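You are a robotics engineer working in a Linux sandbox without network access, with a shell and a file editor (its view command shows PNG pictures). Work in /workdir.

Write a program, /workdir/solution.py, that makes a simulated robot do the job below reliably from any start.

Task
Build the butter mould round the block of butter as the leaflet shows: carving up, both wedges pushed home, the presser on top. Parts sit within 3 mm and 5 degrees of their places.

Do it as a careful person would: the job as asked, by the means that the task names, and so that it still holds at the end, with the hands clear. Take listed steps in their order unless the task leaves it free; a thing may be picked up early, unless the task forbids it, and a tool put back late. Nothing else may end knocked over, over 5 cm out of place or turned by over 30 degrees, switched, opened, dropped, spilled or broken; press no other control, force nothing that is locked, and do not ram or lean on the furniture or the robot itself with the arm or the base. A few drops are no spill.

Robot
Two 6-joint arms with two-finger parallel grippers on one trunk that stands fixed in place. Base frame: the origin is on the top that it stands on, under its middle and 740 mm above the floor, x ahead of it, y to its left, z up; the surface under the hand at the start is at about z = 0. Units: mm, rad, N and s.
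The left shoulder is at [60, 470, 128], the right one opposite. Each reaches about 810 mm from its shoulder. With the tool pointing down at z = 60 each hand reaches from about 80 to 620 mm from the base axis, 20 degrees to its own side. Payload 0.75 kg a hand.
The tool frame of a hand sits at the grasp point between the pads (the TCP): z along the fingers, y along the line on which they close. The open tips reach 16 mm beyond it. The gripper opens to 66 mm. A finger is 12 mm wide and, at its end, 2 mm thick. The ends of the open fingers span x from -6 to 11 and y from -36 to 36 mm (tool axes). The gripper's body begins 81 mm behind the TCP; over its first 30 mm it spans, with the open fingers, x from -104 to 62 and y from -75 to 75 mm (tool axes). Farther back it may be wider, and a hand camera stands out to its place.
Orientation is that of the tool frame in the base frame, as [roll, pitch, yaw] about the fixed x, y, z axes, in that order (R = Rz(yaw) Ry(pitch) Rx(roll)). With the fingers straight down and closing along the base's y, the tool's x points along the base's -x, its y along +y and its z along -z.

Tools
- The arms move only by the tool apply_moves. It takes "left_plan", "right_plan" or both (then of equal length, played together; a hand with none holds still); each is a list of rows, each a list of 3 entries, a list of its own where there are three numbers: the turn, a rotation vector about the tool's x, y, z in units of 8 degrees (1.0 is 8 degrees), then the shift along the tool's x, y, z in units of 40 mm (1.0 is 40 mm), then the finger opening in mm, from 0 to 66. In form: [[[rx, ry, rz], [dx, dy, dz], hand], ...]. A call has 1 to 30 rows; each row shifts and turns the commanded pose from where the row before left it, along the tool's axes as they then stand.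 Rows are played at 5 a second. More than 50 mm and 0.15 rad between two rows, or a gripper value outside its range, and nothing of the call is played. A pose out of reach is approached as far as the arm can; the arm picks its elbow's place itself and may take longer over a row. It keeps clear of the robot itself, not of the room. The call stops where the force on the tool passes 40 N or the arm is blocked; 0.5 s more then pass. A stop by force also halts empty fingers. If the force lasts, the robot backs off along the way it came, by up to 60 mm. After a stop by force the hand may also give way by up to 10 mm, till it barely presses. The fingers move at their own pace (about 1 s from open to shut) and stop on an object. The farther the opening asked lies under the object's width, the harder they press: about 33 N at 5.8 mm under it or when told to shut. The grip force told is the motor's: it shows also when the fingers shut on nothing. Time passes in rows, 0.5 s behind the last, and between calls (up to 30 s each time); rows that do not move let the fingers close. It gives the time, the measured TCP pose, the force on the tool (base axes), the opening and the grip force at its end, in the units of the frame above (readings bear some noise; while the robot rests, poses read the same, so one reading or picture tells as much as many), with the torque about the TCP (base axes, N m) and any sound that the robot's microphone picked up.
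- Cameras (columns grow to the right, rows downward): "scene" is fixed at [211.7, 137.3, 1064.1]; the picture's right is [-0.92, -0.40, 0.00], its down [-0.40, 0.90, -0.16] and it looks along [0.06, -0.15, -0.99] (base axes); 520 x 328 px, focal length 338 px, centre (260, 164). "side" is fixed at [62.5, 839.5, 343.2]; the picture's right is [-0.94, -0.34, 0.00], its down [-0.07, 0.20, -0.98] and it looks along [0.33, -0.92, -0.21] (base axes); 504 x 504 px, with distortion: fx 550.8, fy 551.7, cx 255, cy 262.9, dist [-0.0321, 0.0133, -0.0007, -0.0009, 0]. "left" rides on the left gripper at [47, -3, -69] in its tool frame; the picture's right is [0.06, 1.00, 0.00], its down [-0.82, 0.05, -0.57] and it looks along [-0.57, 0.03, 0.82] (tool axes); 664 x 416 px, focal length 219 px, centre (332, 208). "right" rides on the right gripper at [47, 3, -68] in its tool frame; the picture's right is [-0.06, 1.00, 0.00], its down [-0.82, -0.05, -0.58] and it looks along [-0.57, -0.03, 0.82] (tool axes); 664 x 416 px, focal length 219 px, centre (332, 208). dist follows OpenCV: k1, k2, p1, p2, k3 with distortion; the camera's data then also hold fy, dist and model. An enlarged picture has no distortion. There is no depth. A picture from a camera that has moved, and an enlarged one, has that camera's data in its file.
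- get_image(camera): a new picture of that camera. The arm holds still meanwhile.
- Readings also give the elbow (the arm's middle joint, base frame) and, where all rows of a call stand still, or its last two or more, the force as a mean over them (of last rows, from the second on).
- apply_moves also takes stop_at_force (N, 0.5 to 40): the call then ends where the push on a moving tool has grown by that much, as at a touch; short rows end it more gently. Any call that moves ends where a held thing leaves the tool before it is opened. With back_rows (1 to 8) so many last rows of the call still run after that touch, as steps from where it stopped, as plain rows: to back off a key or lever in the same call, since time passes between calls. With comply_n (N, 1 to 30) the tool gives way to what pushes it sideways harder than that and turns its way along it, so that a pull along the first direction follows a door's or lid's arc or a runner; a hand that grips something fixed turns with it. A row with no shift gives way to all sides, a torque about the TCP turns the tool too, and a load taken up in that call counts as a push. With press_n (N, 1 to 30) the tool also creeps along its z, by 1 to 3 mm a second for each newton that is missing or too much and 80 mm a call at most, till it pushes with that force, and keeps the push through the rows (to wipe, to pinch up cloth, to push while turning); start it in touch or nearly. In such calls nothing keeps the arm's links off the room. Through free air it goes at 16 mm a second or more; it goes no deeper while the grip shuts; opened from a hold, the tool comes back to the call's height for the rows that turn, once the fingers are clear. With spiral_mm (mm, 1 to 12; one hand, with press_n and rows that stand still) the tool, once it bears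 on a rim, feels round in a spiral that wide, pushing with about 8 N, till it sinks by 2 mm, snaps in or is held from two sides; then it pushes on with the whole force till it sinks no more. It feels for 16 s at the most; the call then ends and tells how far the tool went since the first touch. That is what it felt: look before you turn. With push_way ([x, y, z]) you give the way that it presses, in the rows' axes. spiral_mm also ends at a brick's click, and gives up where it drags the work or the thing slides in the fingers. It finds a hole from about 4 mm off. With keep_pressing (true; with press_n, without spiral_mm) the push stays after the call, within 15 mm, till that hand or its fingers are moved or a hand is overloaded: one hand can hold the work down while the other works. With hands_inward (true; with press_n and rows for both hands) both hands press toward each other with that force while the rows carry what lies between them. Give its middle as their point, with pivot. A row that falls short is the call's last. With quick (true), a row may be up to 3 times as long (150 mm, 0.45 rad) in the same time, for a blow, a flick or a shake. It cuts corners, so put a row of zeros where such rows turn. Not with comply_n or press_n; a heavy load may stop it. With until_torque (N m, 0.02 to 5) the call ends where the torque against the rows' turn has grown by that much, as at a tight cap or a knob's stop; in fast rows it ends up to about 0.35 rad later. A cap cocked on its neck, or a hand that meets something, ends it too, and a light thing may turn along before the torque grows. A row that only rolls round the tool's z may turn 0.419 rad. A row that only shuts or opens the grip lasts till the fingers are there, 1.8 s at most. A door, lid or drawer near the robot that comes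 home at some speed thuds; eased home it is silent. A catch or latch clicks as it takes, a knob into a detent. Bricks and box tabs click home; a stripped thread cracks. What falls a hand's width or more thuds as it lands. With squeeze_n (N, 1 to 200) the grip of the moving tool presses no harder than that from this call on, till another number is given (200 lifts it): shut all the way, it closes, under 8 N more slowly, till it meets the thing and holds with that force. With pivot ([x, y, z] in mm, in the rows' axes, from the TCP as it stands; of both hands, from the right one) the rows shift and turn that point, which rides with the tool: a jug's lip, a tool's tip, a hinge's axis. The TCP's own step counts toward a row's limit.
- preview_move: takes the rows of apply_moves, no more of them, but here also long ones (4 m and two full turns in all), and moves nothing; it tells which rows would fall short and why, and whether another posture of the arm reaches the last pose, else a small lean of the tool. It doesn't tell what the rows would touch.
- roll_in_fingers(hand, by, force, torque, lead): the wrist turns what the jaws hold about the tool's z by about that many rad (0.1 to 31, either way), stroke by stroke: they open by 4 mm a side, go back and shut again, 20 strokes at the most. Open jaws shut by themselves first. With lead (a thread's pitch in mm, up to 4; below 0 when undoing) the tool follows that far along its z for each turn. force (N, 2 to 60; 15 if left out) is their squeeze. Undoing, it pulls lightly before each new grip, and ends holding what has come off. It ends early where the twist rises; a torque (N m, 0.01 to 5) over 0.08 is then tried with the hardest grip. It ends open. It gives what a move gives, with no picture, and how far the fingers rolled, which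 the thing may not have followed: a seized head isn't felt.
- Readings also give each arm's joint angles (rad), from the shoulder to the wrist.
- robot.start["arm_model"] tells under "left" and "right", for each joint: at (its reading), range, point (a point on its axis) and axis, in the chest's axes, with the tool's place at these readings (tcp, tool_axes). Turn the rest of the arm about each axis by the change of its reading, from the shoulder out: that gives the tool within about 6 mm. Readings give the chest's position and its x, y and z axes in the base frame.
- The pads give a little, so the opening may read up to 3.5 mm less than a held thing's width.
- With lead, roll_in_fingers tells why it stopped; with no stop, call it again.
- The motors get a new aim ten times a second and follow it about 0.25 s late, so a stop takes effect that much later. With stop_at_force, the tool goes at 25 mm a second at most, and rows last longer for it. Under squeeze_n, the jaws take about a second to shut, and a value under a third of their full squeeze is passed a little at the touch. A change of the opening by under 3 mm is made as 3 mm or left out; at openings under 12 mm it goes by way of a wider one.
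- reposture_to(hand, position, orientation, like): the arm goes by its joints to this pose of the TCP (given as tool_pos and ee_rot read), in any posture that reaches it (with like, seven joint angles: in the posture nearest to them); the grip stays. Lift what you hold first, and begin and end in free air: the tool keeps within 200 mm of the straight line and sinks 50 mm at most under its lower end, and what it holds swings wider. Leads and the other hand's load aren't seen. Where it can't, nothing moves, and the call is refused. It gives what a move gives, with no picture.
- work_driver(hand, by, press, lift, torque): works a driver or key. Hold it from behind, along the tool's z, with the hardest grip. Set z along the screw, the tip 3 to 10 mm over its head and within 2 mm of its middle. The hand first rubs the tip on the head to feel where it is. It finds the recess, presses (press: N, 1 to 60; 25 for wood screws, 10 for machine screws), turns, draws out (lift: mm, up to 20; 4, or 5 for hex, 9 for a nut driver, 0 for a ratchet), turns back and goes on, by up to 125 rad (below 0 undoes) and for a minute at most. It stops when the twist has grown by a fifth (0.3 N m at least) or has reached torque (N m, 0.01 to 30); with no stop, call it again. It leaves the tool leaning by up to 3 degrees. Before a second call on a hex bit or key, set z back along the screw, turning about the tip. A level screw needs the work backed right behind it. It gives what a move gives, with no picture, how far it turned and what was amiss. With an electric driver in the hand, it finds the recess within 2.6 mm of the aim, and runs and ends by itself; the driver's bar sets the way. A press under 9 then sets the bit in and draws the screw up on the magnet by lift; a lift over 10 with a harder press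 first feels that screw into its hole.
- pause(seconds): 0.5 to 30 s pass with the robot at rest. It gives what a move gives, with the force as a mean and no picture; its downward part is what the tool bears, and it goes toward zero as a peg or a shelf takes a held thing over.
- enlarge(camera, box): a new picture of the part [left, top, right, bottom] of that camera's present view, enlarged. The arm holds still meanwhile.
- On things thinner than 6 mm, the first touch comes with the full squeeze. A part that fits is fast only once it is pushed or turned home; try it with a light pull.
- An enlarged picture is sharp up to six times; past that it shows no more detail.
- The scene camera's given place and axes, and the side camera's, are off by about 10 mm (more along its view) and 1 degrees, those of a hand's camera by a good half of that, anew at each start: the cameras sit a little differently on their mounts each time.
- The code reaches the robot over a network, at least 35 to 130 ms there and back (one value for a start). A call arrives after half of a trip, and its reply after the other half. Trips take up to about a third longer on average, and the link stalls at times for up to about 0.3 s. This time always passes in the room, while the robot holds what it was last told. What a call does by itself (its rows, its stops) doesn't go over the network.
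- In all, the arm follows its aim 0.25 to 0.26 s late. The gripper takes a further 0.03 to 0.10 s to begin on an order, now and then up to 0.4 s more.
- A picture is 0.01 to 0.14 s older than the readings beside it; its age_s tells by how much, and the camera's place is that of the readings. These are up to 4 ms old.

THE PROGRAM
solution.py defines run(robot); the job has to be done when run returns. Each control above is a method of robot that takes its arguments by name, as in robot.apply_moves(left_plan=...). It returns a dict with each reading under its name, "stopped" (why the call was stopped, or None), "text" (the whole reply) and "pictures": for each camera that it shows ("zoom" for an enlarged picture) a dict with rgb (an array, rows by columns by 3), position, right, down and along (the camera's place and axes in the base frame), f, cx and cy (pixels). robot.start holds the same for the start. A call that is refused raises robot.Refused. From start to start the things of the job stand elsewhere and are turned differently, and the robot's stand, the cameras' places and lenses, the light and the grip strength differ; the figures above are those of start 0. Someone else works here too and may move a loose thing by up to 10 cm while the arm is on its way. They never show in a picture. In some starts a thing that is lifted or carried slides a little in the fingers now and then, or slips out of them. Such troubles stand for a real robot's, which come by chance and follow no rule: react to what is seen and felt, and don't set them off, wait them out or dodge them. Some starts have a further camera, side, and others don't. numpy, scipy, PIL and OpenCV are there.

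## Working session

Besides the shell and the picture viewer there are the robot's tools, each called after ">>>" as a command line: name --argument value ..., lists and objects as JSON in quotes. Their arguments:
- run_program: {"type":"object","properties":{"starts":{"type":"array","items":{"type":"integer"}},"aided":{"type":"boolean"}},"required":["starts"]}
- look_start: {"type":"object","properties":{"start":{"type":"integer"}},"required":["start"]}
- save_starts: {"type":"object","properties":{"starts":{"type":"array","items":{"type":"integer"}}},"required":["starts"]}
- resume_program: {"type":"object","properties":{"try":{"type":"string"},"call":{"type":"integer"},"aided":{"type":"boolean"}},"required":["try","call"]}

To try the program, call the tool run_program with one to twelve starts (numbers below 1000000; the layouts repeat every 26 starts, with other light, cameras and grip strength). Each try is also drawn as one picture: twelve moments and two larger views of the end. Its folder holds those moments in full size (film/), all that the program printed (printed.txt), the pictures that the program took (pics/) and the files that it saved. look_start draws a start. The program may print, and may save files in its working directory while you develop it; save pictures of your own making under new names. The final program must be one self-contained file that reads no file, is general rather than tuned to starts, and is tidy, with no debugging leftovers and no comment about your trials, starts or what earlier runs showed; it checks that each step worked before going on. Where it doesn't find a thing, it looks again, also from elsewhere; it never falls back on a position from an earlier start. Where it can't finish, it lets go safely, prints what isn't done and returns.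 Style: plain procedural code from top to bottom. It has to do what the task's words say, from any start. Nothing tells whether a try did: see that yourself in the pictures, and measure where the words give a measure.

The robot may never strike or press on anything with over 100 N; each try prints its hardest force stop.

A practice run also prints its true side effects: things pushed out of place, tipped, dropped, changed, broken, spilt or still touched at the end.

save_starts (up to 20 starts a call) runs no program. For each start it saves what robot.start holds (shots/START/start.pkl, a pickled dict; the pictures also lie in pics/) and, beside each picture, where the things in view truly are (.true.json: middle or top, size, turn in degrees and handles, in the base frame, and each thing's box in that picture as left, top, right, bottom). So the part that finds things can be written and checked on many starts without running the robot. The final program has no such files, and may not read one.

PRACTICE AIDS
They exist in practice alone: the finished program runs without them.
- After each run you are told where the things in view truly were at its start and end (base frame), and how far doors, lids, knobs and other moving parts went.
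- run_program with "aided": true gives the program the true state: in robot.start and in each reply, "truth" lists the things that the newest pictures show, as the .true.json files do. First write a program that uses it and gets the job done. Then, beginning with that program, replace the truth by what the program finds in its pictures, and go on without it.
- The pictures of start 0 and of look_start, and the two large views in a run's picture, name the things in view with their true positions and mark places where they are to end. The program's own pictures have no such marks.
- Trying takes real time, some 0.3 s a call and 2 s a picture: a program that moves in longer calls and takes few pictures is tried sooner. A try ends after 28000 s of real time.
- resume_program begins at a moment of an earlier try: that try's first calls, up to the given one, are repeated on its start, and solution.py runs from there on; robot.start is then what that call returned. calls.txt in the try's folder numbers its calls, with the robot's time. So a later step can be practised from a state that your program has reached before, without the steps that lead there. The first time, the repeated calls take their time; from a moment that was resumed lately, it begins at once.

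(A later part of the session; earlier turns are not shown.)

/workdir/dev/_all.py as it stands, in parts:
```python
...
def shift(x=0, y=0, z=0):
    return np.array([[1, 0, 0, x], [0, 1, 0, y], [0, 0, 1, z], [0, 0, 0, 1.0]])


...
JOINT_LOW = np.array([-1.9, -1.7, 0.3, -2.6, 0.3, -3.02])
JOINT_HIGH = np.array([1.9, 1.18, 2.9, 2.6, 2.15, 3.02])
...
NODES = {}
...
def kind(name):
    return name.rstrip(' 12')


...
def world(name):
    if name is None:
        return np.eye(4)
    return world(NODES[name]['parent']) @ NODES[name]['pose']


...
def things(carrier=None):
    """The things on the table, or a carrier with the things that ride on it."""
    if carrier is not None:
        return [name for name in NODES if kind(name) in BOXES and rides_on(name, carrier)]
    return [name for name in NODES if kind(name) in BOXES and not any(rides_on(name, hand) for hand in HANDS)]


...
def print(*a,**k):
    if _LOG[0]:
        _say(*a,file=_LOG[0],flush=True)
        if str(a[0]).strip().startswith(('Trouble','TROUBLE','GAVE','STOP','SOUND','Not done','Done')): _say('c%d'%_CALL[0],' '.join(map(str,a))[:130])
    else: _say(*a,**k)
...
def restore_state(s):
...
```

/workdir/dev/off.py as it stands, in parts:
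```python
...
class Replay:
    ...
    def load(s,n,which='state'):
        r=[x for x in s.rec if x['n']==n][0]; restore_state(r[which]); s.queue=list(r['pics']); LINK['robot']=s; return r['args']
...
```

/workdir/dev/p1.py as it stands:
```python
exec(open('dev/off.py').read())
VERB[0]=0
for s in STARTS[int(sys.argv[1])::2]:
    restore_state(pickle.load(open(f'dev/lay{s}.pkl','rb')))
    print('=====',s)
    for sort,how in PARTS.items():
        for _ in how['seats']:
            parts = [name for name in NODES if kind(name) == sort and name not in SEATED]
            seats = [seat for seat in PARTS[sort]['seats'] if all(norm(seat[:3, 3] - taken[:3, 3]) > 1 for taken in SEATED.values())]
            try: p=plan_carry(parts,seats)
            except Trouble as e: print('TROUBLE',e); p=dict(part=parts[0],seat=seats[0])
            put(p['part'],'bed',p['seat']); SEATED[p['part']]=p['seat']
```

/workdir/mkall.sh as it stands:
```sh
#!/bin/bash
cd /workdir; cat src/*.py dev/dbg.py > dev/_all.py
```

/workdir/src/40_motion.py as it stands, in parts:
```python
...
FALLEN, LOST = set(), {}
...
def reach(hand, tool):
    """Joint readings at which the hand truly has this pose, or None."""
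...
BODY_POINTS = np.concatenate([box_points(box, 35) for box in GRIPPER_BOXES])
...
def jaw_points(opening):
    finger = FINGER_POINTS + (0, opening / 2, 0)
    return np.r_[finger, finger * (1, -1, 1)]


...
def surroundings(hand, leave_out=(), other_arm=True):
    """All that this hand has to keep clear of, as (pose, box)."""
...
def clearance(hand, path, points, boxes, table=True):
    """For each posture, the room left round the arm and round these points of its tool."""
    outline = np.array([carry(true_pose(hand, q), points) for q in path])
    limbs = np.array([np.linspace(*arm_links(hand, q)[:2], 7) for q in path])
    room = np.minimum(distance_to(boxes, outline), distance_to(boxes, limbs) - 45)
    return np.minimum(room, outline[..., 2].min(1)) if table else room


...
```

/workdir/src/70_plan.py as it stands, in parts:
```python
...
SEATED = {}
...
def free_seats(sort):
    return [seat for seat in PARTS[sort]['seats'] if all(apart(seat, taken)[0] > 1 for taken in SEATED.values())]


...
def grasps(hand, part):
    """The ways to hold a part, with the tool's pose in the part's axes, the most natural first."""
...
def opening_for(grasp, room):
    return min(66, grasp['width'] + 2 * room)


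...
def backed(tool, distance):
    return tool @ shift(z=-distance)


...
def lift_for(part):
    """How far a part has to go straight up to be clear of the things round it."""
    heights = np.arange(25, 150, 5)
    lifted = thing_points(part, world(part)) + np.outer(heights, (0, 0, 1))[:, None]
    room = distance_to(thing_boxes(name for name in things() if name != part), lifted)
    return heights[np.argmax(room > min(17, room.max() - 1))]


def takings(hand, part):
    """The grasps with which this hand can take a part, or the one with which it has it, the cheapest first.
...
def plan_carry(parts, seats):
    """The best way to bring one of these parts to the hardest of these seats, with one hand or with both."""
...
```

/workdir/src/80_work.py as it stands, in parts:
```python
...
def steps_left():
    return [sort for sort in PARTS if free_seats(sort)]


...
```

```bash
cd /workdir && cat src/80_work.py
```

```text
# ---------------------------------------------------------------- the work

def travel_to(hand, tool):
    q = reach(hand, tool)
    if q is None:
        raise Trouble(f'the {hand} hand cannot reach that far')
    travel(hand, q)


def settle(hand):
    drive(hand, [ARM[hand]['aim']] * 2)


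def let_go(hand, room=4):
    """Open the jaws a little and draw the hand back."""
    ARM[hand]['load'] = None
    set_fingers(hand, opening_for(ARM[hand]['grasp'], room), squeeze_n=200)
    settle(hand)
    push_to(hand, backed(world(hand), 30), 6)


def close_in(hand, part, grasp):
    """Bring the open jaws round a part, looking as they come."""
    points = thing_points(part, world(part))[None]
    under = [name for name in ('bed', 'long rack', 'short rack', 'wedge rack')
             if part in FALLEN and base_of(part) == part and distance_to(thing_boxes([name]), points)[0] < 20]
    for doubt, distance in ((25, 22), (4, 7), (4, 0)):
        if not look([hand], part, doubt, *under[:1]):
            raise Trouble(f'the {kind(part)} is not where it was')
        goal = backed(world(part) @ grasp['pose'], distance)
        go_to(hand, goal)
        if apart(world(hand), goal)[0] > 4.5:
            raise Trouble(f'the {hand} hand cannot get to the {kind(part)}')


def take_hold(hand, part, grasp):
    """Bring the hand to a part and shut the jaws on it. If that fails, the hand draws back."""
    arm, opening = ARM[hand], opening_for(grasp, grasp.get('room', 11))
    set_fingers(hand, opening)
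    travel_to(hand, backed(world(part) @ grasp['pose'], 55))
    arm['grasp'], outside = grasp, world(hand)
    try:
        close_in(hand, part, grasp)
        set_fingers(hand, 0, squeeze_n=PARTS[kind(part)]['squeeze'])
        settle(hand)
        if not holds(hand):
            raise Trouble(f'the {hand} hand did not get hold of the {kind(part)}')
    except Trouble:
        TRIED.append((hand, part, grasp['pose']))
        set_fingers(hand, opening, squeeze_n=200)
        push_to(hand, backed(world(hand), max((inv(outside) @ world(hand))[2, 3], 0)))
        if base_of(part) not in HANDS and (part in FALLEN or sum(part in each[:2] for each in TRIED) > 1):
            lose(part)
        raise
    miss = to_steps(inv(PAD) @ inv(world(hand)) @ world(part) @ grasp['pose'] @ PAD)
    hold_at(hand, part, world(hand) @ PAD @ from_steps(miss * (1, 0, 1, 0.5, 1, 0)) @ inv(grasp['pose'] @ PAD))
    arm.update(load=part, mishaps=0)


def pick_up(hand, part, grasp):
    park(OTHER[hand])
    NODES[part]['origin'] = world(part)
    take_hold(hand, part, grasp)
    push_to(hand, shift(z=grasp['lift']) @ aimed(hand), 5)
    if grasp['rough']:
        settle(hand)
        see_hang(hand)


def hand_over(taker, part, grasp, meeting):
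    giver = OTHER[taker]
    park(taker)
    travel_to(giver, meeting @ inv(in_hand(giver)))
    if ARM[giver]['grasp']['rough']:
        see_hang(giver)
    take_hold(taker, part, grasp)
    let_go(giver)
    park(giver)


def misfit(part, place):
    """How far the corners of a part's foot are from a place on the bed: sideways and upward, at most."""
    foot = foot_of(part)
    error = carry(inv(world('bed')) @ world(part), foot) - carry(place, foot)
    return norm(error[:, :2], axis=1).max(), abs(error[:, 2]).max()


def over_seat(seat, height):
    """The place so high over a seat. Above the boards it follows the way that they lean."""
    boards = [name for name in SEATED if kind(name) == 'side board']
    sway = np.zeros(3)
    if len(boards) == 2 and seat[2, 3] + height > 90:
        sway = np.mean([((NODES[name]['pose'] - NODES[name]['home']) @ (0, 0, 85, 1))[:3] for name in boards], 0)
    return shift(*sway[:2]) @ seat @ shift(z=height)


def tool_for(hand, place):
    return world('bed') @ place @ inv(in_hand(hand))


def watch(hands, part, doubt=0):
    if not look(hands, part, doubt, 'bed'):
        raise Trouble(f'the {kind(part)} and the mould do not look as expected')


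def line_up(hand, hands, part, seat, height):
    slack = PARTS[kind(part)]['slack']
    for _ in range(5):
        go_to(hand, tool_for(hand, over_seat(seat, height)), 6, 0.8 * slack)
        watch(hands, part)
        sideways, upward = misfit(part, over_seat(seat, height))
        if sideways < slack and upward < 2.5:
            return


def lower(hand, goal, lag=5):
    """Let the load down to a goal in short stages, keeping it in line. Returns False where it lags by so many mm."""
    for stage in between(aimed(hand), goal, 8, 1):
        for _ in range(3):
            stopped = push_to(hand, stage, 3)
            points, miss = miss_of(hand, stage)
            if stopped or miss[:, 2].mean() > lag:
                return False
            if norm(miss[:, :2], axis=1).max() < 1.6 or not allow_for(hand, points, miss * (1, 1, 0)):
                break
    return True


def wiggle(hand, goal, size):
    """Feel round the line to a goal with a light push, so that a part that rests on a rim finds its way in."""
    grasp, path = inv(in_hand(hand)), []
    centre = shift(z=world(hand)[2, 3] - goal[2, 3] - 4) @ goal @ in_hand(hand)
    for angle in np.linspace(0, 4 * np.pi, 20):
        radius = size * np.sin(angle / 4) ** 0.5
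        path.append(reach(hand, centre @ shift(radius * np.cos(angle), radius * np.sin(angle))
                          @ rot_z(0.006 * radius * np.sin(1.5 * angle)) @ grasp))
    drive(hand, [q for q in path if q is not None])


def work_down(hand, part, goal):
    """Lower a part to a goal. Where it rests on a rim or sticks, wiggle it for as long as that gets it further."""
    heights = []
    while not lower(hand, goal, 5 if len(heights) < 2 else 9):
        if heights and world(hand)[2, 3] > heights[-1] - 3:
            return False
        heights.append(world(hand)[2, 3])
        wiggle(hand, goal, 2 if kind(part) == 'side board' else 3.5)
    return True


def lift_out(hand):
    """Draw a hand's load straight up out of the mould, as far as the arm reaches."""
    part = ARM[hand]['load']
    place, how = inv(world('bed')) @ world(part), PARTS[kind(part)]
    rise = how['seats'][0][2, 3] + how['hover'] - place[2, 3]
    if norm(place[:2, 3]) < 130 and rise > 0:
        path = (reach(hand, tool) for tool in between(world(hand), shift(z=rise) @ world(hand), 5, 1))
        drive(hand, list(itertools.takewhile(lambda q: q is not None, path)))


def sits(part, seat, slack=2.5):
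    """Whether a part is down on its seat. The mould guides all parts but the butter, which may be off by the slack."""
    rise = carry(inv(world('bed') @ seat) @ world(part), foot_of(part))[:, 2]
    sideways, upward = {'butter': (slack, 2.3), 'wedge': (9, 3.3)}.get(kind(part), (5, 2.3))
    return misfit(part, seat)[0] < sideways and -5 < rise.min() and rise.max() < upward


def push_home(hand, hands, wedge):
    """Push a wedge down firmly: the arm gives like a spring, with about a newton for each millimetre."""
    push_to(hand, shift(z=-16) @ aimed(hand), 2.5)
    settle(hand)
    push_to(hand, world(hand), 3)
    watch(hands, wedge)


def butter_towards(seat):
    """How far the butter has strayed from the middle of the bed towards a side board's seat."""
    return (inv(world('bed')) @ world('butter'))[1, 3] * np.sign(seat[1, 3])


def nudge_butter(hand, hands, board, seat):
    """Where the butter has strayed towards a side board, lean that board against it till it is back in the middle."""
    upright = aimed(hand)
    for lean in (0.035, 0.05, 0.065, 0.08):
        if butter_towards(seat) > 1.3:
            push_to(hand, tool_for(hand, seat @ shift(z=3) @ rot_x(lean) @ shift(z=-5)), 2)
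            watch(hands, board)
    push_to(hand, upright, 2)


def leave_in(hand, hands, part, seat):
    """Finish a part that is down on its seat, ease off the push, let go and see that it stays."""
    if kind(part) == 'wedge':
        push_home(hand, hands, part)
    if kind(part) == 'side board':
        nudge_butter(hand, hands, part, seat)
    if aimed(hand)[2, 3] < world(hand)[2, 3] - 1.5:
        push_to(hand, shift(z=-1) @ world(hand), 3)
    attach(part, 'bed')
    NODES[part]['home'] = seat
    let_go(hand)
    watch(hands, part)
    if not sits(part, seat):
        raise Trouble(f'the {kind(part)} does not sit right')
    SEATED[part] = seat


def post_lookout(hand, part, seat):
    """Send the other hand to where it sees a held part and its seat, and look. Returns the hands that watch."""
    lookout, hands = plan_lookout(hand, part, seat, in_hand(hand)), [hand]
    if lookout is not None:
        set_fingers(OTHER[hand], 66)
        travel(OTHER[hand], lookout)
        hands.append(OTHER[hand])
    watch(hands, part, 25)
    return hands


def set_in(hand, part, seat):
    """Carry the part to the mould and lower it into its seat while the other hand watches."""
    how = PARTS[kind(part)]
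    travel_to(hand, tool_for(hand, over_seat(seat, how['hover'])))
    hands = post_lookout(hand, part, seat)
    jaws = carry(tool_for(hand, seat), jaw_points(ARM[hand]['gap']))
    if distance_to(thing_boxes(things('bed')), jaws[None])[0] < -0.5:
        raise Trouble(f'the {kind(part)} is so held that the fingers would not fit into the mould')
    for again in range(5):
        for upper, under in zip(how['entry'], [*how['entry'][1:], -how['press']]):
            if again and under > misfit(part, seat)[1] + 2:
                continue
            line_up(hand, hands, part, seat, upper)
            if not work_down(hand, part, tool_for(hand, over_seat(seat, under))):
                break
        watch(hands, part)
        if sits(part, seat, 1.2 + 0.25 * again):
            leave_in(hand, hands, part, seat)
            return
        push_to(hand, shift(z=3) @ world(hand), 3)
    raise Trouble(f'the {kind(part)} does not go into its place')


def best_taking(part):
    """The free hand and the grasp with which a part is taken most easily."""
    choices = [(hand, grasp) for hand in HANDS if not ARM[hand]['load'] for grasp in takings(hand, part)]
    return min(choices, key=lambda choice: choice[1]['cost'], default=(None, None))


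def centre_butter():
    """If one side board has pushed the butter aside, take hold of the other one to push it back."""
    board = max(('side board 1', 'side board 2'), key=lambda name: butter_towards(SEATED[name]))
    if butter_towards(SEATED[board]) > 2:
        hand, grasp = best_taking(board)
        if hand:
            seat = SEATED.pop(board)
            park(OTHER[hand])
            take_hold(hand, board, grasp)
            leave_in(hand, post_lookout(hand, board, seat), board, seat)


def put_down(hand):
    """Set a hand's load down on a free spot of the table, as upright as it will go, so that it topples that way."""
    lift_out(hand)
    part, grasp, boxes = ARM[hand]['load'], ARM[hand]['grasp'], surroundings(hand)
    axes = world(part)[:3, :3]
    up = axes[:, 2] * (np.sign(axes[2, 2]) if part == 'butter' else 1)
    righting, best = Rotation.align_vectors([(0, 0, 1)], [up])[0].as_rotvec(), (-1.5, None)
    for share in (0,) if by_pin(hand) else (1, 0.8, 0.6, 0):
        tilt = from_steps(np.r_[0, 0, 0, share * righting]) @ frame(axes)
        lowest = thing_points(part, tilt)[:, 2].min()
        for x, y, turn in itertools.product(range(140, 540, 50), range(-400, 401, 50), np.radians(range(0, 360, 45))):
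            pose = shift(x, y, -lowest) @ rot_z(turn) @ tilt
            cost = -min(distance_to(boxes, thing_points(part, pose)[None])[0], 70) / 10
            if cost < best[0]:
                tool, opening = pose @ inv(in_hand(hand)), opening_for(grasp, 11)
                if carry(tool, jaw_points(opening))[:, 2].min() > 1:
                    cost += strain(hand, [tool, backed(tool, 30), shift(z=50) @ tool], opening, boxes)
                    best = min(best, (cost, tool), key=lambda pair: pair[0])
        if best[1] is not None:
            travel_to(hand, shift(z=50) @ best[1])
            break
    lower(hand, shift(z=-3 - corners_of([part])[:, 2].min()) @ world(hand))
    attach(part, None)
    FALLEN.add(part)
    let_go(hand, 11)
    if share < 1:
        lose(part)


def take_aside(part):
    """Take a part from where it is and set it down on a free spot."""
    if base_of(part) not in HANDS:
        hand, grasp = best_taking(part)
        if not hand:
            lose(part)
            raise Trouble(f'neither hand can take the {kind(part)}')
        pick_up(hand, part, grasp)
    put_down(base_of(part))


def clear_mould():
    """Take the side boards off the mould again, so that the butter can be set anew."""
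    for board in sorted(('side board 1', 'side board 2'), key=lambda name: -middle_of(name)[2]):
        if base_of(board) in HANDS or base_of(board) != 'long rack' and apart(world(board), world('bed'))[0] < 110:
            SEATED.pop(board, None)
            take_aside(board)


def bring(sort):
    """Bring one more part of this kind to its seat, or at least into a better position for that."""
    if sort == 'butter':
        clear_mould()
    parts = [name for name in NODES if kind(name) == sort and name not in SEATED]
    first = [name for name in parts if base_of(name) in HANDS + ('bed',)] or FALLEN.intersection(parts) or parts
    stuck = any(arm['load'] and arm['mishaps'] > 2 for arm in ARM.values())
    plan = not stuck and plan_carry(first, free_seats(sort))
    if not plan:
        take_aside(min(first))
        return
    hand, part = plan['hand'], plan['part']
    if base_of(part) not in HANDS:
        grasp = plan.get('giving', plan['grasp'])
        pick_up(OTHER[hand] if 'giving' in plan else hand, part, grasp)
        if grasp['rough']:
            return
    if 'giving' in plan:
        hand_over(hand, part, plan['grasp'], plan['meeting'])
    if plan['seat'] is not None:
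        set_in(hand, part, plan['seat'])
    if sort == 'side board' and not free_seats(sort):
        centre_butter()


def butter_has_shifted():
    """Have the free hands look whether the butter still sits where it was set."""
    hands = []
    for hand in HANDS:
        postures = [] if ARM[hand]['load'] else list(lookouts(hand, middle_of('butter'), surroundings(hand)))
        if postures:
            travel(hand, min(postures, key=lambda q: norm(q - PARKED)))
            hands.append(hand)
    return (hands and look(hands, 'bed', 25)
            and not (look(hands, 'butter', 0) and misfit('butter', SEATED['butter'])[0] < 3))


def check_load(hand):
    """See how a hand's load sits. Butter that has swung between the jaws would soon fall, so it is set down."""
    ARM[hand]['mishaps'] += 1
    if ARM[hand]['grasp']['rough'] or not look([hand], ARM[hand]['load'], 0):
        see_hang(hand)
        if ARM[hand]['load'] == 'butter':
            put_down(hand)


def recover(sort):
    """After trouble: draw the hands back, and look at the table again."""
    for hand in HANDS:
        if ARM[hand]['load']:
            lift_out(hand)
            check_load(hand)
        elif ARM[hand]['opening'] == 0:
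            set_fingers(hand, opening_for(ARM[hand]['grasp'], 7), squeeze_n=200)
            push_to(hand, shift(z=40) @ aimed(hand))
    if 'slab' not in NODES:
        put('slab', None, NOWHERE)
    survey(['bed'] + [base_of(name) for name in NODES if kind(name) == sort])
    if sort == 'side board' and butter_has_shifted():
        del SEATED['butter']


def steps_left():
    return [sort for sort in PARTS if free_seats(sort)]


def works(action, *arguments):
    """Do something and tell whether it worked."""
    try:
        action(*arguments)
    except (Trouble, ValueError, LINK['robot'].Refused) as trouble:
        print('Trouble:', trouble)
        return False
    return True


def build(fine):
    """Go through the leaflet's steps; a step that goes wrong is looked at and begun again."""
    rounds = []
    while steps_left() and rounds.count(steps_left()[0]) < 14:
        rounds.append(steps_left()[0])
        fine = (fine and not LOST or works(recover, steps_left()[0])) and works(bring, steps_left()[0])


def run(robot):
    wake(robot)
    for name, contents in STOCK.items():
        put(name, None, NOWHERE)
        for part, pose in contents.items():
            put(part, name, pose)
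    for hand in HANDS:
        works(find_mount, hand)
    build(works(survey, [name for name in STOCK if name != 'leaflet'], True))
    for hand in HANDS:
        if ARM[hand]['load']:
            works(put_down, hand)
        works(park, hand)
    print('Not done: ' + ', '.join(steps_left()) if steps_left() else 'Done: the mould is built.')
```

```bash
cd /workdir && cat src/40_motion.py; cat /tmp/p1.py
```

```text
# ---------------------------------------------------------------- moving an arm

# q: the joints as read. aim: where the last order would leave them in free air. side: the way each joint
# last moved. errors: what the six readings and the shoulder's place are off by, and spread: the covariance
# of that. bias: how the true tool pose is turned and shifted beyond that, where the hand now is.
ARM = {hand: dict(side=np.zeros(6), opening=66, load=None, mishaps=0, errors=np.zeros(9), bias=np.eye(4),
                  spread=np.diag([0.015, 0.02, 0.02, 0.04, 0.04, 0.04, 5, 5, 1]) ** 2) for hand in HANDS}
LINK = {}
# The parts that may lie any way up; and those that have to be looked for, with the pose last known.
FALLEN, LOST = set(), {}
# How far a hand may be from where even a well known arm puts it.
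HAND_LEEWAY = np.array([2.5, 2.5, 2.5, 0.012, 0.012, 0.012])


class Trouble(Exception):
    """A step did not work."""


def model_pose(hand, q, errors):
    return shift(*errors[6:]) @ tool_at(hand, q + errors[:6])


def true_pose(hand, q):
    tool, bias = model_pose(hand, q, ARM[hand]['errors']), ARM[hand]['bias']
    return frame(bias[:3, :3] @ tool[:3, :3], tool[:3, 3] + bias[:3, 3])


def reach(hand, tool):
    """Joint readings at which the hand truly has this pose, or None."""
    bias, errors = ARM[hand]['bias'], ARM[hand]['errors']
    q = joints_for(hand, frame(bias[:3, :3].T @ tool[:3, :3], tool[:3, 3] - bias[:3, 3] - errors[6:]))
    if q is None or np.any(q - errors[:6] < JOINT_LOW) or np.any(q - errors[:6] > JOINT_HIGH):
        return None
    return q - errors[:6]


def hand_doubt(hand):
    """How each error of the arm moves the hand where it now is, and the covariance of the hand's pose."""
    arm = ARM[hand]
    back = inv(model_pose(hand, arm['q'], arm['errors']))
    slopes = np.transpose([to_steps(back @ model_pose(hand, arm['q'], arm['errors'] + step)) * 1e4
                           for step in np.eye(9) / 1e4])
    return slopes, slopes @ arm['spread'] @ slopes.T + np.diag(HAND_LEEWAY ** 2)


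def learn(hand, lasting):
    """Take over the hand's pose as the cameras saw it: for this place, or also as a lesson on the arm's errors."""
    arm, seen = ARM[hand], world(hand)
    if lasting:
        slopes, doubt = hand_doubt(hand)
        gain = arm['spread'] @ slopes.T @ inv(doubt)
        arm['errors'] = arm['errors'] + gain @ to_steps(inv(model_pose(hand, arm['q'], arm['errors'])) @ seen)
        arm['spread'] = arm['spread'] - gain @ slopes @ arm['spread']
    tool = model_pose(hand, arm['q'], arm['errors'])
    arm['bias'] = frame(seen[:3, :3] @ tool[:3, :3].T, seen[:3, 3] - tool[:3, 3])


def note(reply):
    """Take over the readings of a reply."""
    for hand in HANDS:
        if hand + '_tool_pos' in reply:
            arm = ARM[hand]
            arm['q'], arm['gap'] = np.delete(reply[hand + '_joint angles'], 2), reply[hand + '_finger_gap']
            arm['force'] = np.array(reply[hand + '_wrist_force'])
            put(hand, None, true_pose(hand, arm['q']), GRIPPER)
            put(hand + ' finger 1', hand, shift(y=arm['gap'] / 2), FINGER)
            put(hand + ' finger 2', hand, shift(y=-arm['gap'] / 2), mirrored(FINGER, 1, -1)[len(FINGER):])


def order_for(hand, q, side):
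    """The pose to command so that the joints come to rest at q, allowing for sag and friction."""
    upper, lower = np.sin(q[1] + 0.2), np.sin(q[1] + q[2])
    sag = np.array([0, 18 * upper + 12 * lower, 9.5 * lower, 0, 0, 0])
    play = np.array([3.6, 2.8, 2, 2.8, 2.3, 5]) + 0.4 * abs(sag)
    return tool_at(hand, q + (side * play - sag) / 1000)


def lose(part):
    LOST[part] = world(part)
    attach(part, None, NOWHERE)


def holds(hand):
    return -4.5 < ARM[hand]['gap'] - ARM[hand]['grasp']['width'] < 2.5


def drive(hand, path, pace=1.0, **options):
    """Take the arm through a list of joint angles. Returns why it was stopped, or None."""
    arm = ARM[hand]
    orders = [order_for(hand, arm['aim'], arm['side'])]
    for q in path:
        moves = ((q - arm['aim']) * arm['side'] > 0) | (abs(q - arm['aim']) > 0.002)
        arm['side'] = np.where(moves, np.sign(q - arm['aim']), arm['side'])
        arm['aim'] = np.where(moves, q, arm['aim'])
        orders += between(orders[-1], order_for(hand, arm['aim'], arm['side']), 48 * pace, 0.145 * pace)
    rows = []
    for before, after in zip(orders, orders[1:] + orders[-1:]):
        steps = to_steps(inv(before) @ after)
        rows.append([(steps[3:] / np.radians(8)).tolist(), (steps[:3] / 40).tolist(), arm['opening']])
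    for some in np.array_split(np.arange(len(rows)), len(rows) // 30 + 1):
        reply = LINK['robot'].apply_moves(**{hand + '_plan': [rows[k] for k in some]}, **options)
        note(reply)
        stopped = reply['stopped'] or next((key for key in reply if 'out of reach' in key), None)
        empty = [each for each in HANDS if ARM[each]['load']
                 and (not holds(each) or each == hand and 'left the tool' in str(stopped))]
        if stopped or empty:
            arm.update(aim=arm['q'], side=np.zeros(6))
        for each in empty:
            part, ARM[each]['load'] = ARM[each]['load'], None
            lose(part)
            raise Trouble(f'the {kind(part)} slipped out of the {each} hand')
        if stopped:
            return stopped
    return None


def straight(hand, start, goal, mm=8):
    """Joint angles along the straight way between two tool poses, or None if it leaves the reach."""
    path = [reach(hand, tool) for tool in between(start, goal, mm, mm / 200)]
    if any(q is None for q in path) or abs(np.diff(path + path[-1:], axis=0)).max() > 0.5:
        return None
    return path


def aimed(hand):
    """The true pose that the hand is heading for."""
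    return true_pose(hand, ARM[hand]['aim'])


def push_to(hand, goal, mm=8, **options):
    """Aim the hand at a pose along a straight line, even if something holds it back."""
    path = straight(hand, aimed(hand), goal, mm)
    if path is None:
        raise Trouble(f'the {hand} hand cannot reach that far')
    return drive(hand, path, **options)


def miss_of(hand, goal):
    """Points that matter, in the tool's axes: the foot of its load, or the jaws. And how far they are off."""
    points = oblong(-8, 8, -30, 30, 13)
    if ARM[hand]['load']:
        points = carry(inv(world(hand)) @ world(ARM[hand]['load']), foot_of(ARM[hand]['load']))
    return points, carry(world(hand), points) - carry(goal, points)


def allow_for(hand, points, miss):
    """Put a miss down to errors of the joints, so that the next move makes up for it. Each joint that
    moves brings in a small error of its own, so as few of them are used as will do."""
    q = ARM[hand]['q']
    moved = [carry(true_pose(hand, q + step), points) - carry(true_pose(hand, q), points) for step in np.eye(6) / 1e3]
    slopes, miss = (np.array(moved) * (1, 1, 0.5)).reshape(6, -1).T * 1e3, (miss * (1, 1, 0.5)).ravel()
    options = []
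    for used in itertools.product((0, 1), repeat=6):
        some = slopes * used
        error = np.linalg.solve(some.T @ some + 4e3 * np.eye(6), some.T @ miss)
        options.append((norm(miss - some @ error) ** 2 + norm(0.002 * some) ** 2 + 4e3 * error @ error, error))
    error = min(options, key=lambda option: option[0])[1]
    ARM[hand]['aim'] = ARM[hand]['aim'] + 0.85 * error
    return error.any()


def go_to(hand, goal, mm=12, within=1.5):
    """Bring the hand to a pose through free air, in a straight line, and correct what it falls short."""
    for tries_left in range(5, -1, -1):
        stopped = push_to(hand, goal, mm)
        points, miss = miss_of(hand, goal)
        if stopped or norm(miss.mean(0)) > 9:
            raise Trouble(f'the {hand} hand met something')
        if norm(miss * (1, 1, 0.5), axis=1).max() < within or not tries_left or not allow_for(hand, points, miss):
            return


def set_fingers(hand, opening, **options):
    ARM[hand]['opening'] = float(opening)
    drive(hand, [], **options)


# ---------------------------------------------------------------- keeping clear

def box_points(box, spacing):
    """Points over the surface of a box."""
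    axes = [np.linspace(low, high, int((high - low) / spacing) + 2) for low, high in np.reshape(box, (3, 2))]
    points = np.stack(np.meshgrid(*axes), -1).reshape(-1, 3)
    return points[np.any((points == points.min(0)) | (points == points.max(0)), 1)]


def finger_points():
    rings = np.concatenate([np.linspace(low, high, count, endpoint=False) for low, high, count
                            in zip(FINGER_OUTLINES, FINGER_OUTLINES[1:], (7, 3, 2))])
    return np.r_[rings, (rings + np.roll(rings, 1, 1)) / 2].reshape(-1, 3)


FINGER_POINTS = finger_points()
BODY_POINTS = np.concatenate([box_points(box, 35) for box in GRIPPER_BOXES])
# The robot's own post, the far end of its working space, and the round feet of its arms.
FIXED_BOXES = [(np.eye(4), box) for box in ((-50, 50, -50, 50, 0, 40), (-25, 25, -25, 25, 0, 1100),
                                            (770, 900, -1500, 1500, 0, 500))]
FIXED_BOXES += [(shift(*SHOULDER[hand][:2]) @ rot_z(turn), box)
                for hand in HANDS for turn in np.radians(range(0, 180, 30))
                for box in ((-113, 113, -30, 30, 0, 92), (-58, 58, -15, 15, 0, 160))]


def jaw_points(opening):
    finger = FINGER_POINTS + (0, opening / 2, 0)
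    return np.r_[finger, finger * (1, -1, 1)]


def hand_points(opening):
    return np.r_[jaw_points(opening)[::2], BODY_POINTS]


def thing_points(name, pose):
    return carry(pose, np.concatenate([box_points(box, 15) for box in BOXES[kind(name)]]))


def hand_boxes(tool, opening):
    boxes = list(GRIPPER_BOXES)
    for points in np.split(FINGER_POINTS[:len(FINGER_POINTS) // 2], 4):
        low, high = points.min(0) + (0, opening / 2, -6), points.max(0) + (2, opening / 2 + 2, 0)
        boxes += [(low[0], high[0], y0, y1, low[2], high[2]) for y0, y1 in ((low[1], high[1]), (-high[1], -low[1]))]
    return [(tool, box) for box in boxes]


def arm_boxes(hand, q):
    elbow, wrist, _ = arm_links(hand, q)
    boxes = []
    for start, end in ((SHOULDER[hand], elbow), (elbow, wrist)):
        way = end - start
        pose = shift(*start) @ rot_z(np.arctan2(way[1], way[0])) @ rot_y(np.arctan2(norm(way[:2]), way[2]))
        boxes.append((pose, (-45, 45, -50, 50, -30, norm(way) + 35)))
    return boxes


def thing_boxes(names):
    return [(world(name), box) for name in names for box in BOXES[kind(name)]]


def surroundings(hand, leave_out=(), other_arm=True):
    """All that this hand has to keep clear of, as (pose, box)."""
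    boxes = list(FIXED_BOXES)
    names = things()
    if other_arm:
        other = OTHER[hand]
        boxes += arm_boxes(other, ARM[other]['q']) + hand_boxes(world(other), ARM[other]['gap'])
        names += things(other)
    return boxes + thing_boxes(name for name in names if name not in leave_out)


def distance_to(boxes, points):
    """For each row of points, the least distance to the boxes."""
    least = np.full(len(points), 1e3)
    middle = points.mean(1)
    radius = norm(points - middle[:, None], axis=2).max()
    for pose, box in boxes:
        low, high = np.array(box[::2]), np.array(box[1::2])
        centre, half = carry(pose, (low + high) / 2), (high - low) / 2
        near = norm(np.maximum(abs((middle - centre) @ pose[:3, :3]) - half, 0), axis=1) < radius + 60
        if near.any():
            out = abs((points[near] - centre) @ pose[:3, :3]) - half
            distance = np.sqrt(np.sum(np.maximum(out, 0) ** 2, 2)) + np.minimum(out.max(2), 0)
            least[near] = np.minimum(least[near], distance.min(1))
    return least


def clearance(hand, path, points, boxes, table=True):
    """For each posture, the room left round the arm and round these points of its tool."""
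    outline = np.array([carry(true_pose(hand, q), points) for q in path])
    limbs = np.array([np.linspace(*arm_links(hand, q)[:2], 7) for q in path])
    room = np.minimum(distance_to(boxes, outline), distance_to(boxes, limbs) - 45)
    return np.minimum(room, outline[..., 2].min(1)) if table else room


def joint_line(start, goal, step=0.03):
    count = int(np.max(abs(goal - start) * (1, 1, 0.8, 0.5, 0.6, 0.3)) / step) + 1
    return list(np.linspace(start, goal, count + 1)[1:])


def find_route(hand, goal):
    """Postures that lead from here to the goal with room to spare, or None."""
    arm = ARM[hand]
    points = hand_points(arm['gap'])
    if arm['load']:
        points = np.r_[points, thing_points(arm['load'], inv(world(hand)) @ world(arm['load']))]
    boxes, start = surroundings(hand), arm['q']
    ends = np.array([start, goal])
    room_at_ends = np.minimum(clearance(hand, ends, points, boxes), 25) - 2

    def is_free(a, b):
        """The wanted room is 25 mm, less only near the two ends."""
        line = np.array(joint_line(a, b))
        wanted = np.minimum((room_at_ends + 45 * norm(line[:, None] - ends, axis=2)).min(1), 25)
        return all(np.all(clearance(hand, line[k::4], points, boxes) > wanted[k::4])
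                   for k in range(min(4, len(line))))

    trees = [[[start]], [[goal]]]
    for attempt in range(400):
        grown, other = trees[attempt % 2], trees[1 - attempt % 2]
        way = grown[0]
        if attempt:
            if attempt < 7 or RANDOM.random() < 0.5:
                way = grown[-1 if attempt < 7 else RANDOM.integers(len(grown))]
                rise = (0, 0, 45) if attempt < 7 else RANDOM.normal((0, 0, 35), 30)
                step = reach(hand, shift(*rise) @ true_pose(hand, way[-1]))
            else:
                target = start + (goal - start) * RANDOM.random()
                target += RANDOM.normal((0, -0.3, 0, 0, 0, 0), (0.3, 0.35, 0.35, 0.15, 0.35, 0.4))
                target = np.clip(target, JOINT_LOW, JOINT_HIGH)
                way = min(grown, key=lambda branch: norm(branch[-1] - target))
                step = way[-1] + (target - way[-1]) * min(1, RANDOM.uniform(0.1, 0.7) / norm(target - way[-1]))
            if step is None or not is_free(way[-1], step):
                continue
            way = way + [step]
            grown.append(way)
        rest = min(other, key=lambda branch: norm(branch[-1] - way[-1]))
        if is_free(way[-1], rest[-1]):
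            stops = (way + rest[::-1])[::-1 if attempt % 2 else 1]
            route = [stops.pop(0)]
            while stops:
                far = next((k for k in range(len(stops) - 1, 0, -1) if is_free(route[-1], stops[k])), 0)
                route.append(stops[far])
                stops = stops[far + 1:]
            return route
    return None


def travel(hand, goal):
    """Take the arm to a posture, round whatever is in the way. Where a row falls short, the way is planned anew."""
    ARM[hand]['bias'] = np.eye(4)
    for _ in range(3):
        route = find_route(hand, goal)
        if route is None:
            raise Trouble(f'no clear way for the {hand} hand')
        path = []
        for start, end in zip(route, route[1:]):
            count = len(joint_line(start, end, 0.04 if ARM[hand]['load'] else 0.055)) + 2
            share = np.arange(1, count + 1) / count
            path += list(start + np.outer(share - 0.1 * np.sin(2 * np.pi * share), end - start))
        stopped = drive(hand, path)
        ARM[hand]['aim'] = ARM[hand]['q']
        if not stopped:
            return
        if 'out of reach' not in stopped:
            break
    raise Trouble(f'the {hand} hand met something')
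exec(open('/workdir/dev/off.py').read())
VERB[0]=0
for a in sys.argv[1:]:
    run,c=a.split(':')
    restore_state(pickle.load(open(f'/workdir/runs/{run}/state{int(c):03d}.pkl','rb')))
    sort=steps_left()[0]
    parts = [name for name in NODES if kind(name) == sort and name not in SEATED]
    first = [name for name in parts if base_of(name) in HANDS + ('bed',)] or FALLEN.intersection(parts) or parts
    print(a,first,[(h,len(takings(h,p))) for h in HANDS for p in first])
    p=plan_carry(first,free_seats(sort)); print('   seat',p and p['seat'] is not None)
```

```bash
cd /workdir && ./mkall.sh && cat > /tmp/p2.py <<'EOF'
exec(open('/workdir/dev/off.py').read())
VERB[0]=0
restore_state(pickle.load(open('/workdir/runs/048_start308/state511.pkl','rb')))
sort=steps_left()[0]
parts = [name for name in NODES if kind(name) == sort and name not in SEATED]
print(parts, FALLEN)
for name in things():
    print(name, np.round(world(name)[:3,3]), np.round(np.degrees(np.arctan2(world(name)[1,0],world(name)[0,0]))))
part=parts[0]
hand='right'
boxes, clear = surroundings(hand, (), False), lift_for(part)
print('lift',clear)
import collections
why=collections.Counter()
for grasp in grasps(hand,part):
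    for room in (11,5):
        tool, opening = world(part) @ grasp['pose'], opening_for(grasp, room)
        tools = [tool, backed(tool, 25), backed(tool, 55), shift(z=clear) @ tool]
        path=[reach(hand,t) for t in tools]
        if any(q is None for q in path): why['reach']+=1; continue
        if np.ptp(path,axis=0).max()>1.2: why['ptp']+=1; continue
        stretch=min(q[2] for q in path)
        limit = min(np.minimum(JOINT_HIGH - q, q - JOINT_LOW).min() for q in path)
        if stretch<0.5: why['stretch']+=1; continue
        if limit<0.07: 
            why['limit']+=1; continue
        j=clearance(hand, path, jaw_points(opening), boxes, False).min() + 2
        b=clearance(hand, path, BODY_POINTS, boxes).min() - 8
        why['room']+=1
        print(room, np.round(tool[:3,3]), np.round(tool[:3,2],2), 'jaw %.1f body %.1f'%(j,b), np.round(path[0],2))
print(why)
print(JOINT_LOW,JOINT_HIGH)
EOF
python3 /tmp/p2.py | head -120
```

```text
['tie bar 1'] set()
leaflet [    0.     0. -2000.] -90.0
bed [392. -44.   0.] -74.0
long rack [412. 199.   0.] -85.0
side board 1 [357. -54.  12.] 106.0
side board 2 [426. -34.  12.] -74.0
short rack [ 413. -303.    0.] -92.0
end board 1 [374.  18.  18.] 16.0
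end board 2 [ 410. -107.   18.] -164.0
wedge rack [ 331. -438.   -0.] -112.0
wedge 1 [349. -57.  18.] -74.0
wedge 2 [435. -31.  18.] -74.0
butter [391. -45.  33.] 106.0
plate [392. -44.  18.] 106.0
presser [ 181. -236.    0.] -110.0
tie bar 1 [    0.     0. -2000.] -90.0
tie bar 2 [370.  33.  97.] -163.0
lift 135
Counter({'reach': 308})
[-1.9 -1.7  0.3 -2.6  0.3 -3. ] [1.9 1.2 2.9 2.6 2.1 3. ]
```

```bash
cd /workdir && grep -n "Trouble" -B8 -A25 runs/048_start308/log.txt | cut -c1-180 | head -120
```

```text
125-  look072 c491  0.87 v0.87,0.93 r[0.4 1.1 -0.9|0.2 -0.1 -0.0] l[1.1 -0.4 0.1|0.3 0.3 -0.0] g[0.4 0.1 0.3|-1.0 -0.3 -0.1] go 0.5+0 2.3-1
126-  look073 c499  0.82 v0.94,0.90 go 3.7+1 1.2+1 1.8+1 1.2+2 0.5-2 0.5-1
127-      misfit 0.1 1.8 [0.0 -0.0 -1.7|0.1 0.2 0.1]
128-  look074 c505  0.84 v0.92,0.92 go 0.1+2 0.6-0 0.3+1 1.4+2
129-      misfit 1.9 0.3 [-1.5 -0.7 0.0|-0.2 0.3 0.5]
130-  look075 c511  0.83 v0.93,0.89 go 0.2+1 1.9-3
131-      misfit 1.1 0.5 [-0.8 0.3 -0.1|0.9 0.2 0.5]
132-PLAN c511 none for ['tie bar 1'] 4s
133:Trouble: neither hand can take the tie bar
134-LOSTAT tie bar 1 [208.2 -539.7 0.0|0.0 -0.0 -114.4] from [0.0 0.0 -2000.0|0.0 0.0 -90.0]
135-SEARCH scene camera 2 missing [] ('leaflet', '[663.4 -59.2 0.0|0.0 -0.0 -90.1]') ('slab', '[219.4 234.1 -0.0|-0.0 -0.0 -107.6]')
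136-LOCATE c539 tie bar 1 0.90 3 [ 208.5 -539.8    8.1] yaw -114 tilt 1 z 0..16 6s
137-LOCATE c563 tie bar 1 0.95 4 [ 208.5 -539.8    7.6] yaw -114 tilt 0 z 0..15 4s
138-PLAN c563 tie bar 1 right 9.8 at[-0. -0.  8.] z[-0. -0. -1.] x[ 1. -0.  0.] 6s
139-  look076 c567  0.62 v0.62 / 0.62 v0.62 / 0.61 v0.61 r[0.4 1.2 0.4|-0.1 -0.1 -0.0] go
140-  look077 c569  0.75 v0.75 / 0.73 v0.73 / 0.75 v0.75 / 0.75 v0.75 go 0.5-1
141-  look078 c571  0.89 v0.89 go 1.3+0
142-  look079 c581  0.90 v0.92,0.95 r[0.7 -0.1 -0.5|-0.1 -0.3 -0.2] l[-0.4 0.7 -0.2|0.4 0.3 -0.2] g[0.4 0.1 0.2|-0.3 0.2 0.2] go 0.7+0 3.1-1
143-  look080 c585  0.84 v0.92,0.92 go 2.9+3 0.3-2
144-      misfit 0.3 2.0 [0.3 0.1 -1.9|-0.5 -0.0 0.0]
145-  look081 c591  0.71 v0.92,0.86 / 0.72 v0.93,0.86 go 0.4-0 0.7-0 0.8-0 0.0+2
146-      misfit 0.4 1.4 [0.2 -0.1 -0.8|-0.8 -0.6 0.3]
147-  look082 c597  0.68 v0.89,0.89 / 0.71 v0.89,0.90 go 0.5+2 2.8-2
148-      misfit 1.2 0.2 [0.5 -1.0 -0.1|-0.8 -0.0 0.1]
149-PLAN c597 presser right 0.3 at[ 0. -0. 47.] z[ 0.   0.2 -1. ] x[0.  1.  0.2] 1s
150-  look083 c602  0.91 v0.91 r[-0.4 -0.3 -0.8|-0.1 -0.2 -0.0] go
151-  look084 c605  0.90 v0.90 go 1.8+1 0.3-1
152-  look085 c607  0.91 v0.91 go 1.3-1
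153-  look086 c618  0.81 v0.90,0.79 r[-0.4 0.2 -0.8|-0.1 -0.2 -0.1] l[-1.0 0.3 -0.8|0.2 0.2 -0.1] g[0.4 0.0 -0.1|0.2 -0.1 0.4] go 0.8-1 4.1-3
154-  look087 c626  0.80 v0.88,0.81 go 4.0-1 0.6+0 0.6+0 0.7+0 0.7-1 2.0-1
155-      misfit 2.0 2.1 [1.6 -0.6 -1.0|0.2 -1.0 0.3]
156-  look088 c632  0.78 v0.89,0.79 go 0.7-0 0.7+0 1.3+0 0.6-1
157-      misfit 1.0 0.8 [-1.0 0.1 -0.6|0.5 -0.0 0.0]
158-  look089 c638  0.78 v0.88,0.79 go 1.0-1 4.5+0 0.7+0 0.6+0
```

```bash
cd /workdir && sed -i "s/^part=parts\[0\]/part=parts[0]; attach(part,None,LOST[part])/" /tmp/p2.py && cat >> /tmp/p2.py <<'EOF'
t=takings(hand,part); print(len(t), [round(g['cost'],1) for g in t[:5]])
p=plan_carry([part],free_seats(sort)); print(p and (p['hand'],p['cost']))
EOF
python3 /tmp/p2.py | tail -50
```

```text
5 [ 210. -536.   19.] [ 0.3  0.7 -0.6] jaw 6.8 body -14.8 [-1.1  0.1  2.6  0.7  1.2 -2.8]
11 [ 208. -540.   14.] [ 0.3  0.7 -0.6] jaw 6.1 body -15.1 [-1.2  0.2  2.6  0.7  1.2  0.3]
5 [ 208. -540.   14.] [ 0.3  0.7 -0.6] jaw 6.8 body -15.1 [-1.2  0.2  2.6  0.7  1.2  0.3]
11 [ 216. -522.   19.] [-0.3 -0.7 -0.6] jaw 2.5 body -6.0 [ 0.4  0.2  2.5 -0.6  1.3  2.8]
5 [ 216. -522.   19.] [-0.3 -0.7 -0.6] jaw 6.8 body -6.0 [ 0.4  0.2  2.5 -0.6  1.3  2.8]
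11 [ 208. -539.   14.] [-0.3 -0.7 -0.6] jaw 3.8 body -15.1 [ 0.3  0.2  2.5 -0.7  1.2 -0.3]
5 [ 208. -539.   14.] [-0.3 -0.7 -0.6] jaw 6.8 body -15.1 [ 0.3  0.2  2.5 -0.7  1.2 -0.3]
11 [ 200. -558.   19.] [ 0.3  0.7 -0.6] jaw 10.9 body -5.9 [-1.2  0.2  2.5  0.6  1.3 -2.8]
5 [ 200. -558.   19.] [ 0.3  0.7 -0.6] jaw 6.8 body -5.9 [-1.2  0.2  2.5  0.6  1.3 -2.8]
11 [ 198. -562.   14.] [ 0.3  0.7 -0.6] jaw 12.7 body -9.6 [-1.2  0.2  2.5  0.6  1.2  0.3]
5 [ 198. -562.   14.] [ 0.3  0.7 -0.6] jaw 6.8 body -9.6 [-1.2  0.2  2.5  0.6  1.2  0.3]
11 [ 206. -544.   19.] [-0.3 -0.7 -0.6] jaw 2.0 body -17.9 [ 0.3  0.1  2.6 -0.7  1.2  2.8]
5 [ 206. -544.   19.] [-0.3 -0.7 -0.6] jaw 6.8 body -17.9 [ 0.3  0.1  2.6 -0.7  1.2  2.8]
11 [ 223. -507.   14.] [-0.3 -0.7 -0.6] jaw 1.7 body -9.6 [ 0.4  0.2  2.5 -0.6  1.3 -0.3]
5 [ 223. -507.   14.] [-0.3 -0.7 -0.6] jaw 6.8 body -9.6 [ 0.4  0.2  2.5 -0.6  1.3 -0.3]
11 [ 215. -525.   19.] [ 0.3  0.7 -0.6] jaw 4.5 body -21.8 [-1.1  0.1  2.6  0.7  1.2 -2.8]
5 [ 215. -525.   19.] [ 0.3  0.7 -0.6] jaw 6.8 body -21.8 [-1.1  0.1  2.6  0.7  1.2 -2.8]
11 [ 213. -529.   14.] [ 0.3  0.7 -0.6] jaw 4.9 body -17.3 [-1.1  0.1  2.6  0.7  1.2  0.3]
5 [ 213. -529.   14.] [ 0.3  0.7 -0.6] jaw 6.8 body -17.3 [-1.1  0.1  2.6  0.7  1.2  0.3]
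11 [ 221. -511.   19.] [-0.3 -0.7 -0.6] jaw 1.9 body -5.9 [ 0.4  0.2  2.5 -0.6  1.3  2.8]
5 [ 221. -511.   19.] [-0.3 -0.7 -0.6] jaw 6.8 body -5.9 [ 0.4  0.2  2.5 -0.6  1.3  2.8]
11 [ 203. -550.   14.] [-0.3 -0.7 -0.6] jaw 1.9 body -19.7 [ 0.3  0.1  2.6 -0.7  1.2 -0.3]
5 [ 203. -550.   14.] [-0.3 -0.7 -0.6] jaw 6.8 body -19.7 [ 0.3  0.1  2.6 -0.7  1.2 -0.3]
11 [ 195. -569.   19.] [ 0.3  0.7 -0.6] jaw 12.8 body -3.6 [-1.2  0.2  2.5  0.6  1.3 -2.8]
5 [ 195. -569.   19.] [ 0.3  0.7 -0.6] jaw 6.8 body -3.6 [-1.2  0.2  2.5  0.6  1.3 -2.8]
11 [ 193. -573.   14.] [ 0.3  0.7 -0.6] jaw 12.8 body -9.6 [-1.3  0.2  2.5  0.6  1.3  0.3]
5 [ 193. -573.   14.] [ 0.3  0.7 -0.6] jaw 6.8 body -9.6 [-1.3  0.2  2.5  0.6  1.3  0.3]
11 [ 201. -555.   19.] [-0.3 -0.7 -0.6] jaw 2.0 body -22.9 [ 0.3  0.1  2.6 -0.7  1.2  2.8]
5 [ 201. -555.   19.] [-0.3 -0.7 -0.6] jaw 6.8 body -22.9 [ 0.3  0.1  2.6 -0.7  1.2  2.8]
11 [ 229. -494.   14.] [-0.3 -0.7 -0.6] jaw 1.0 body -9.6 [ 0.5  0.2  2.4 -0.5  1.3 -0.3]
5 [ 229. -494.   14.] [-0.3 -0.7 -0.6] jaw 6.8 body -9.6 [ 0.5  0.2  2.4 -0.5  1.3 -0.3]
11 [ 221. -512.   19.] [ 0.3  0.7 -0.6] jaw 3.1 body -19.6 [-1.1  0.1  2.6  0.8  1.2 -2.8]
5 [ 221. -512.   19.] [ 0.3  0.7 -0.6] jaw 6.8 body -19.6 [-1.1  0.1  2.6  0.8  1.2 -2.8]
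11 [ 219. -516.   14.] [ 0.3  0.7 -0.6] jaw 3.6 body -19.0 [-1.1  0.1  2.6  0.8  1.2  0.3]
5 [ 219. -516.   14.] [ 0.3  0.7 -0.6] jaw 6.8 body -19.0 [-1.1  0.1  2.6  0.8  1.2  0.3]
11 [ 227. -498.   19.] [-0.3 -0.7 -0.6] jaw 1.6 body 1.0 [ 0.4  0.2  2.4 -0.5  1.3  2.8]
5 [ 227. -498.   19.] [-0.3 -0.7 -0.6] jaw 6.8 body 1.0 [ 0.4  0.2  2.4 -0.5  1.3  2.8]
11 [ 198. -563.   14.] [-0.3 -0.7 -0.6] jaw 1.4 body -25.5 [ 0.2  0.1  2.6 -0.7  1.2 -0.3]
5 [ 198. -563.   14.] [-0.3 -0.7 -0.6] jaw 6.8 body -25.5 [ 0.2  0.1  2.6 -0.7  1.2 -0.3]
11 [ 189. -581.   19.] [ 0.3  0.7 -0.6] jaw 12.8 body 4.2 [-1.3  0.2  2.5  0.6  1.3 -2.8]
5 [ 189. -581.   19.] [ 0.3  0.7 -0.6] jaw 6.8 body 4.2 [-1.3  0.2  2.5  0.6  1.3 -2.8]
11 [ 187. -585.   14.] [ 0.3  0.7 -0.6] jaw 12.8 body -9.6 [-1.3  0.2  2.4  0.6  1.3  0.3]
5 [ 187. -585.   14.] [ 0.3  0.7 -0.6] jaw 6.8 body -9.6 [-1.3  0.2  2.4  0.6  1.3  0.3]
11 [ 196. -567.   19.] [-0.3 -0.7 -0.6] jaw 2.0 body -26.7 [ 0.2  0.1  2.6 -0.7  1.2  2.8]
5 [ 196. -567.   19.] [-0.3 -0.7 -0.6] jaw 6.8 body -26.7 [ 0.2  0.1  2.6 -0.7  1.2  2.8]
Counter({'room': 308})
[-1.9 -1.7  0.3 -2.6  0.3 -3. ] [1.9 1.2 2.9 2.6 2.1 3. ]
1 [np.float64(3.7)]
PLAN c0 tie bar 1 right 4.6 at[38. -0.  8.] z[-0.8 -0.  -0.6] x[ 0.6 -0.  -0.8] 2s
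('right', np.float64(4.624600612940759))
```

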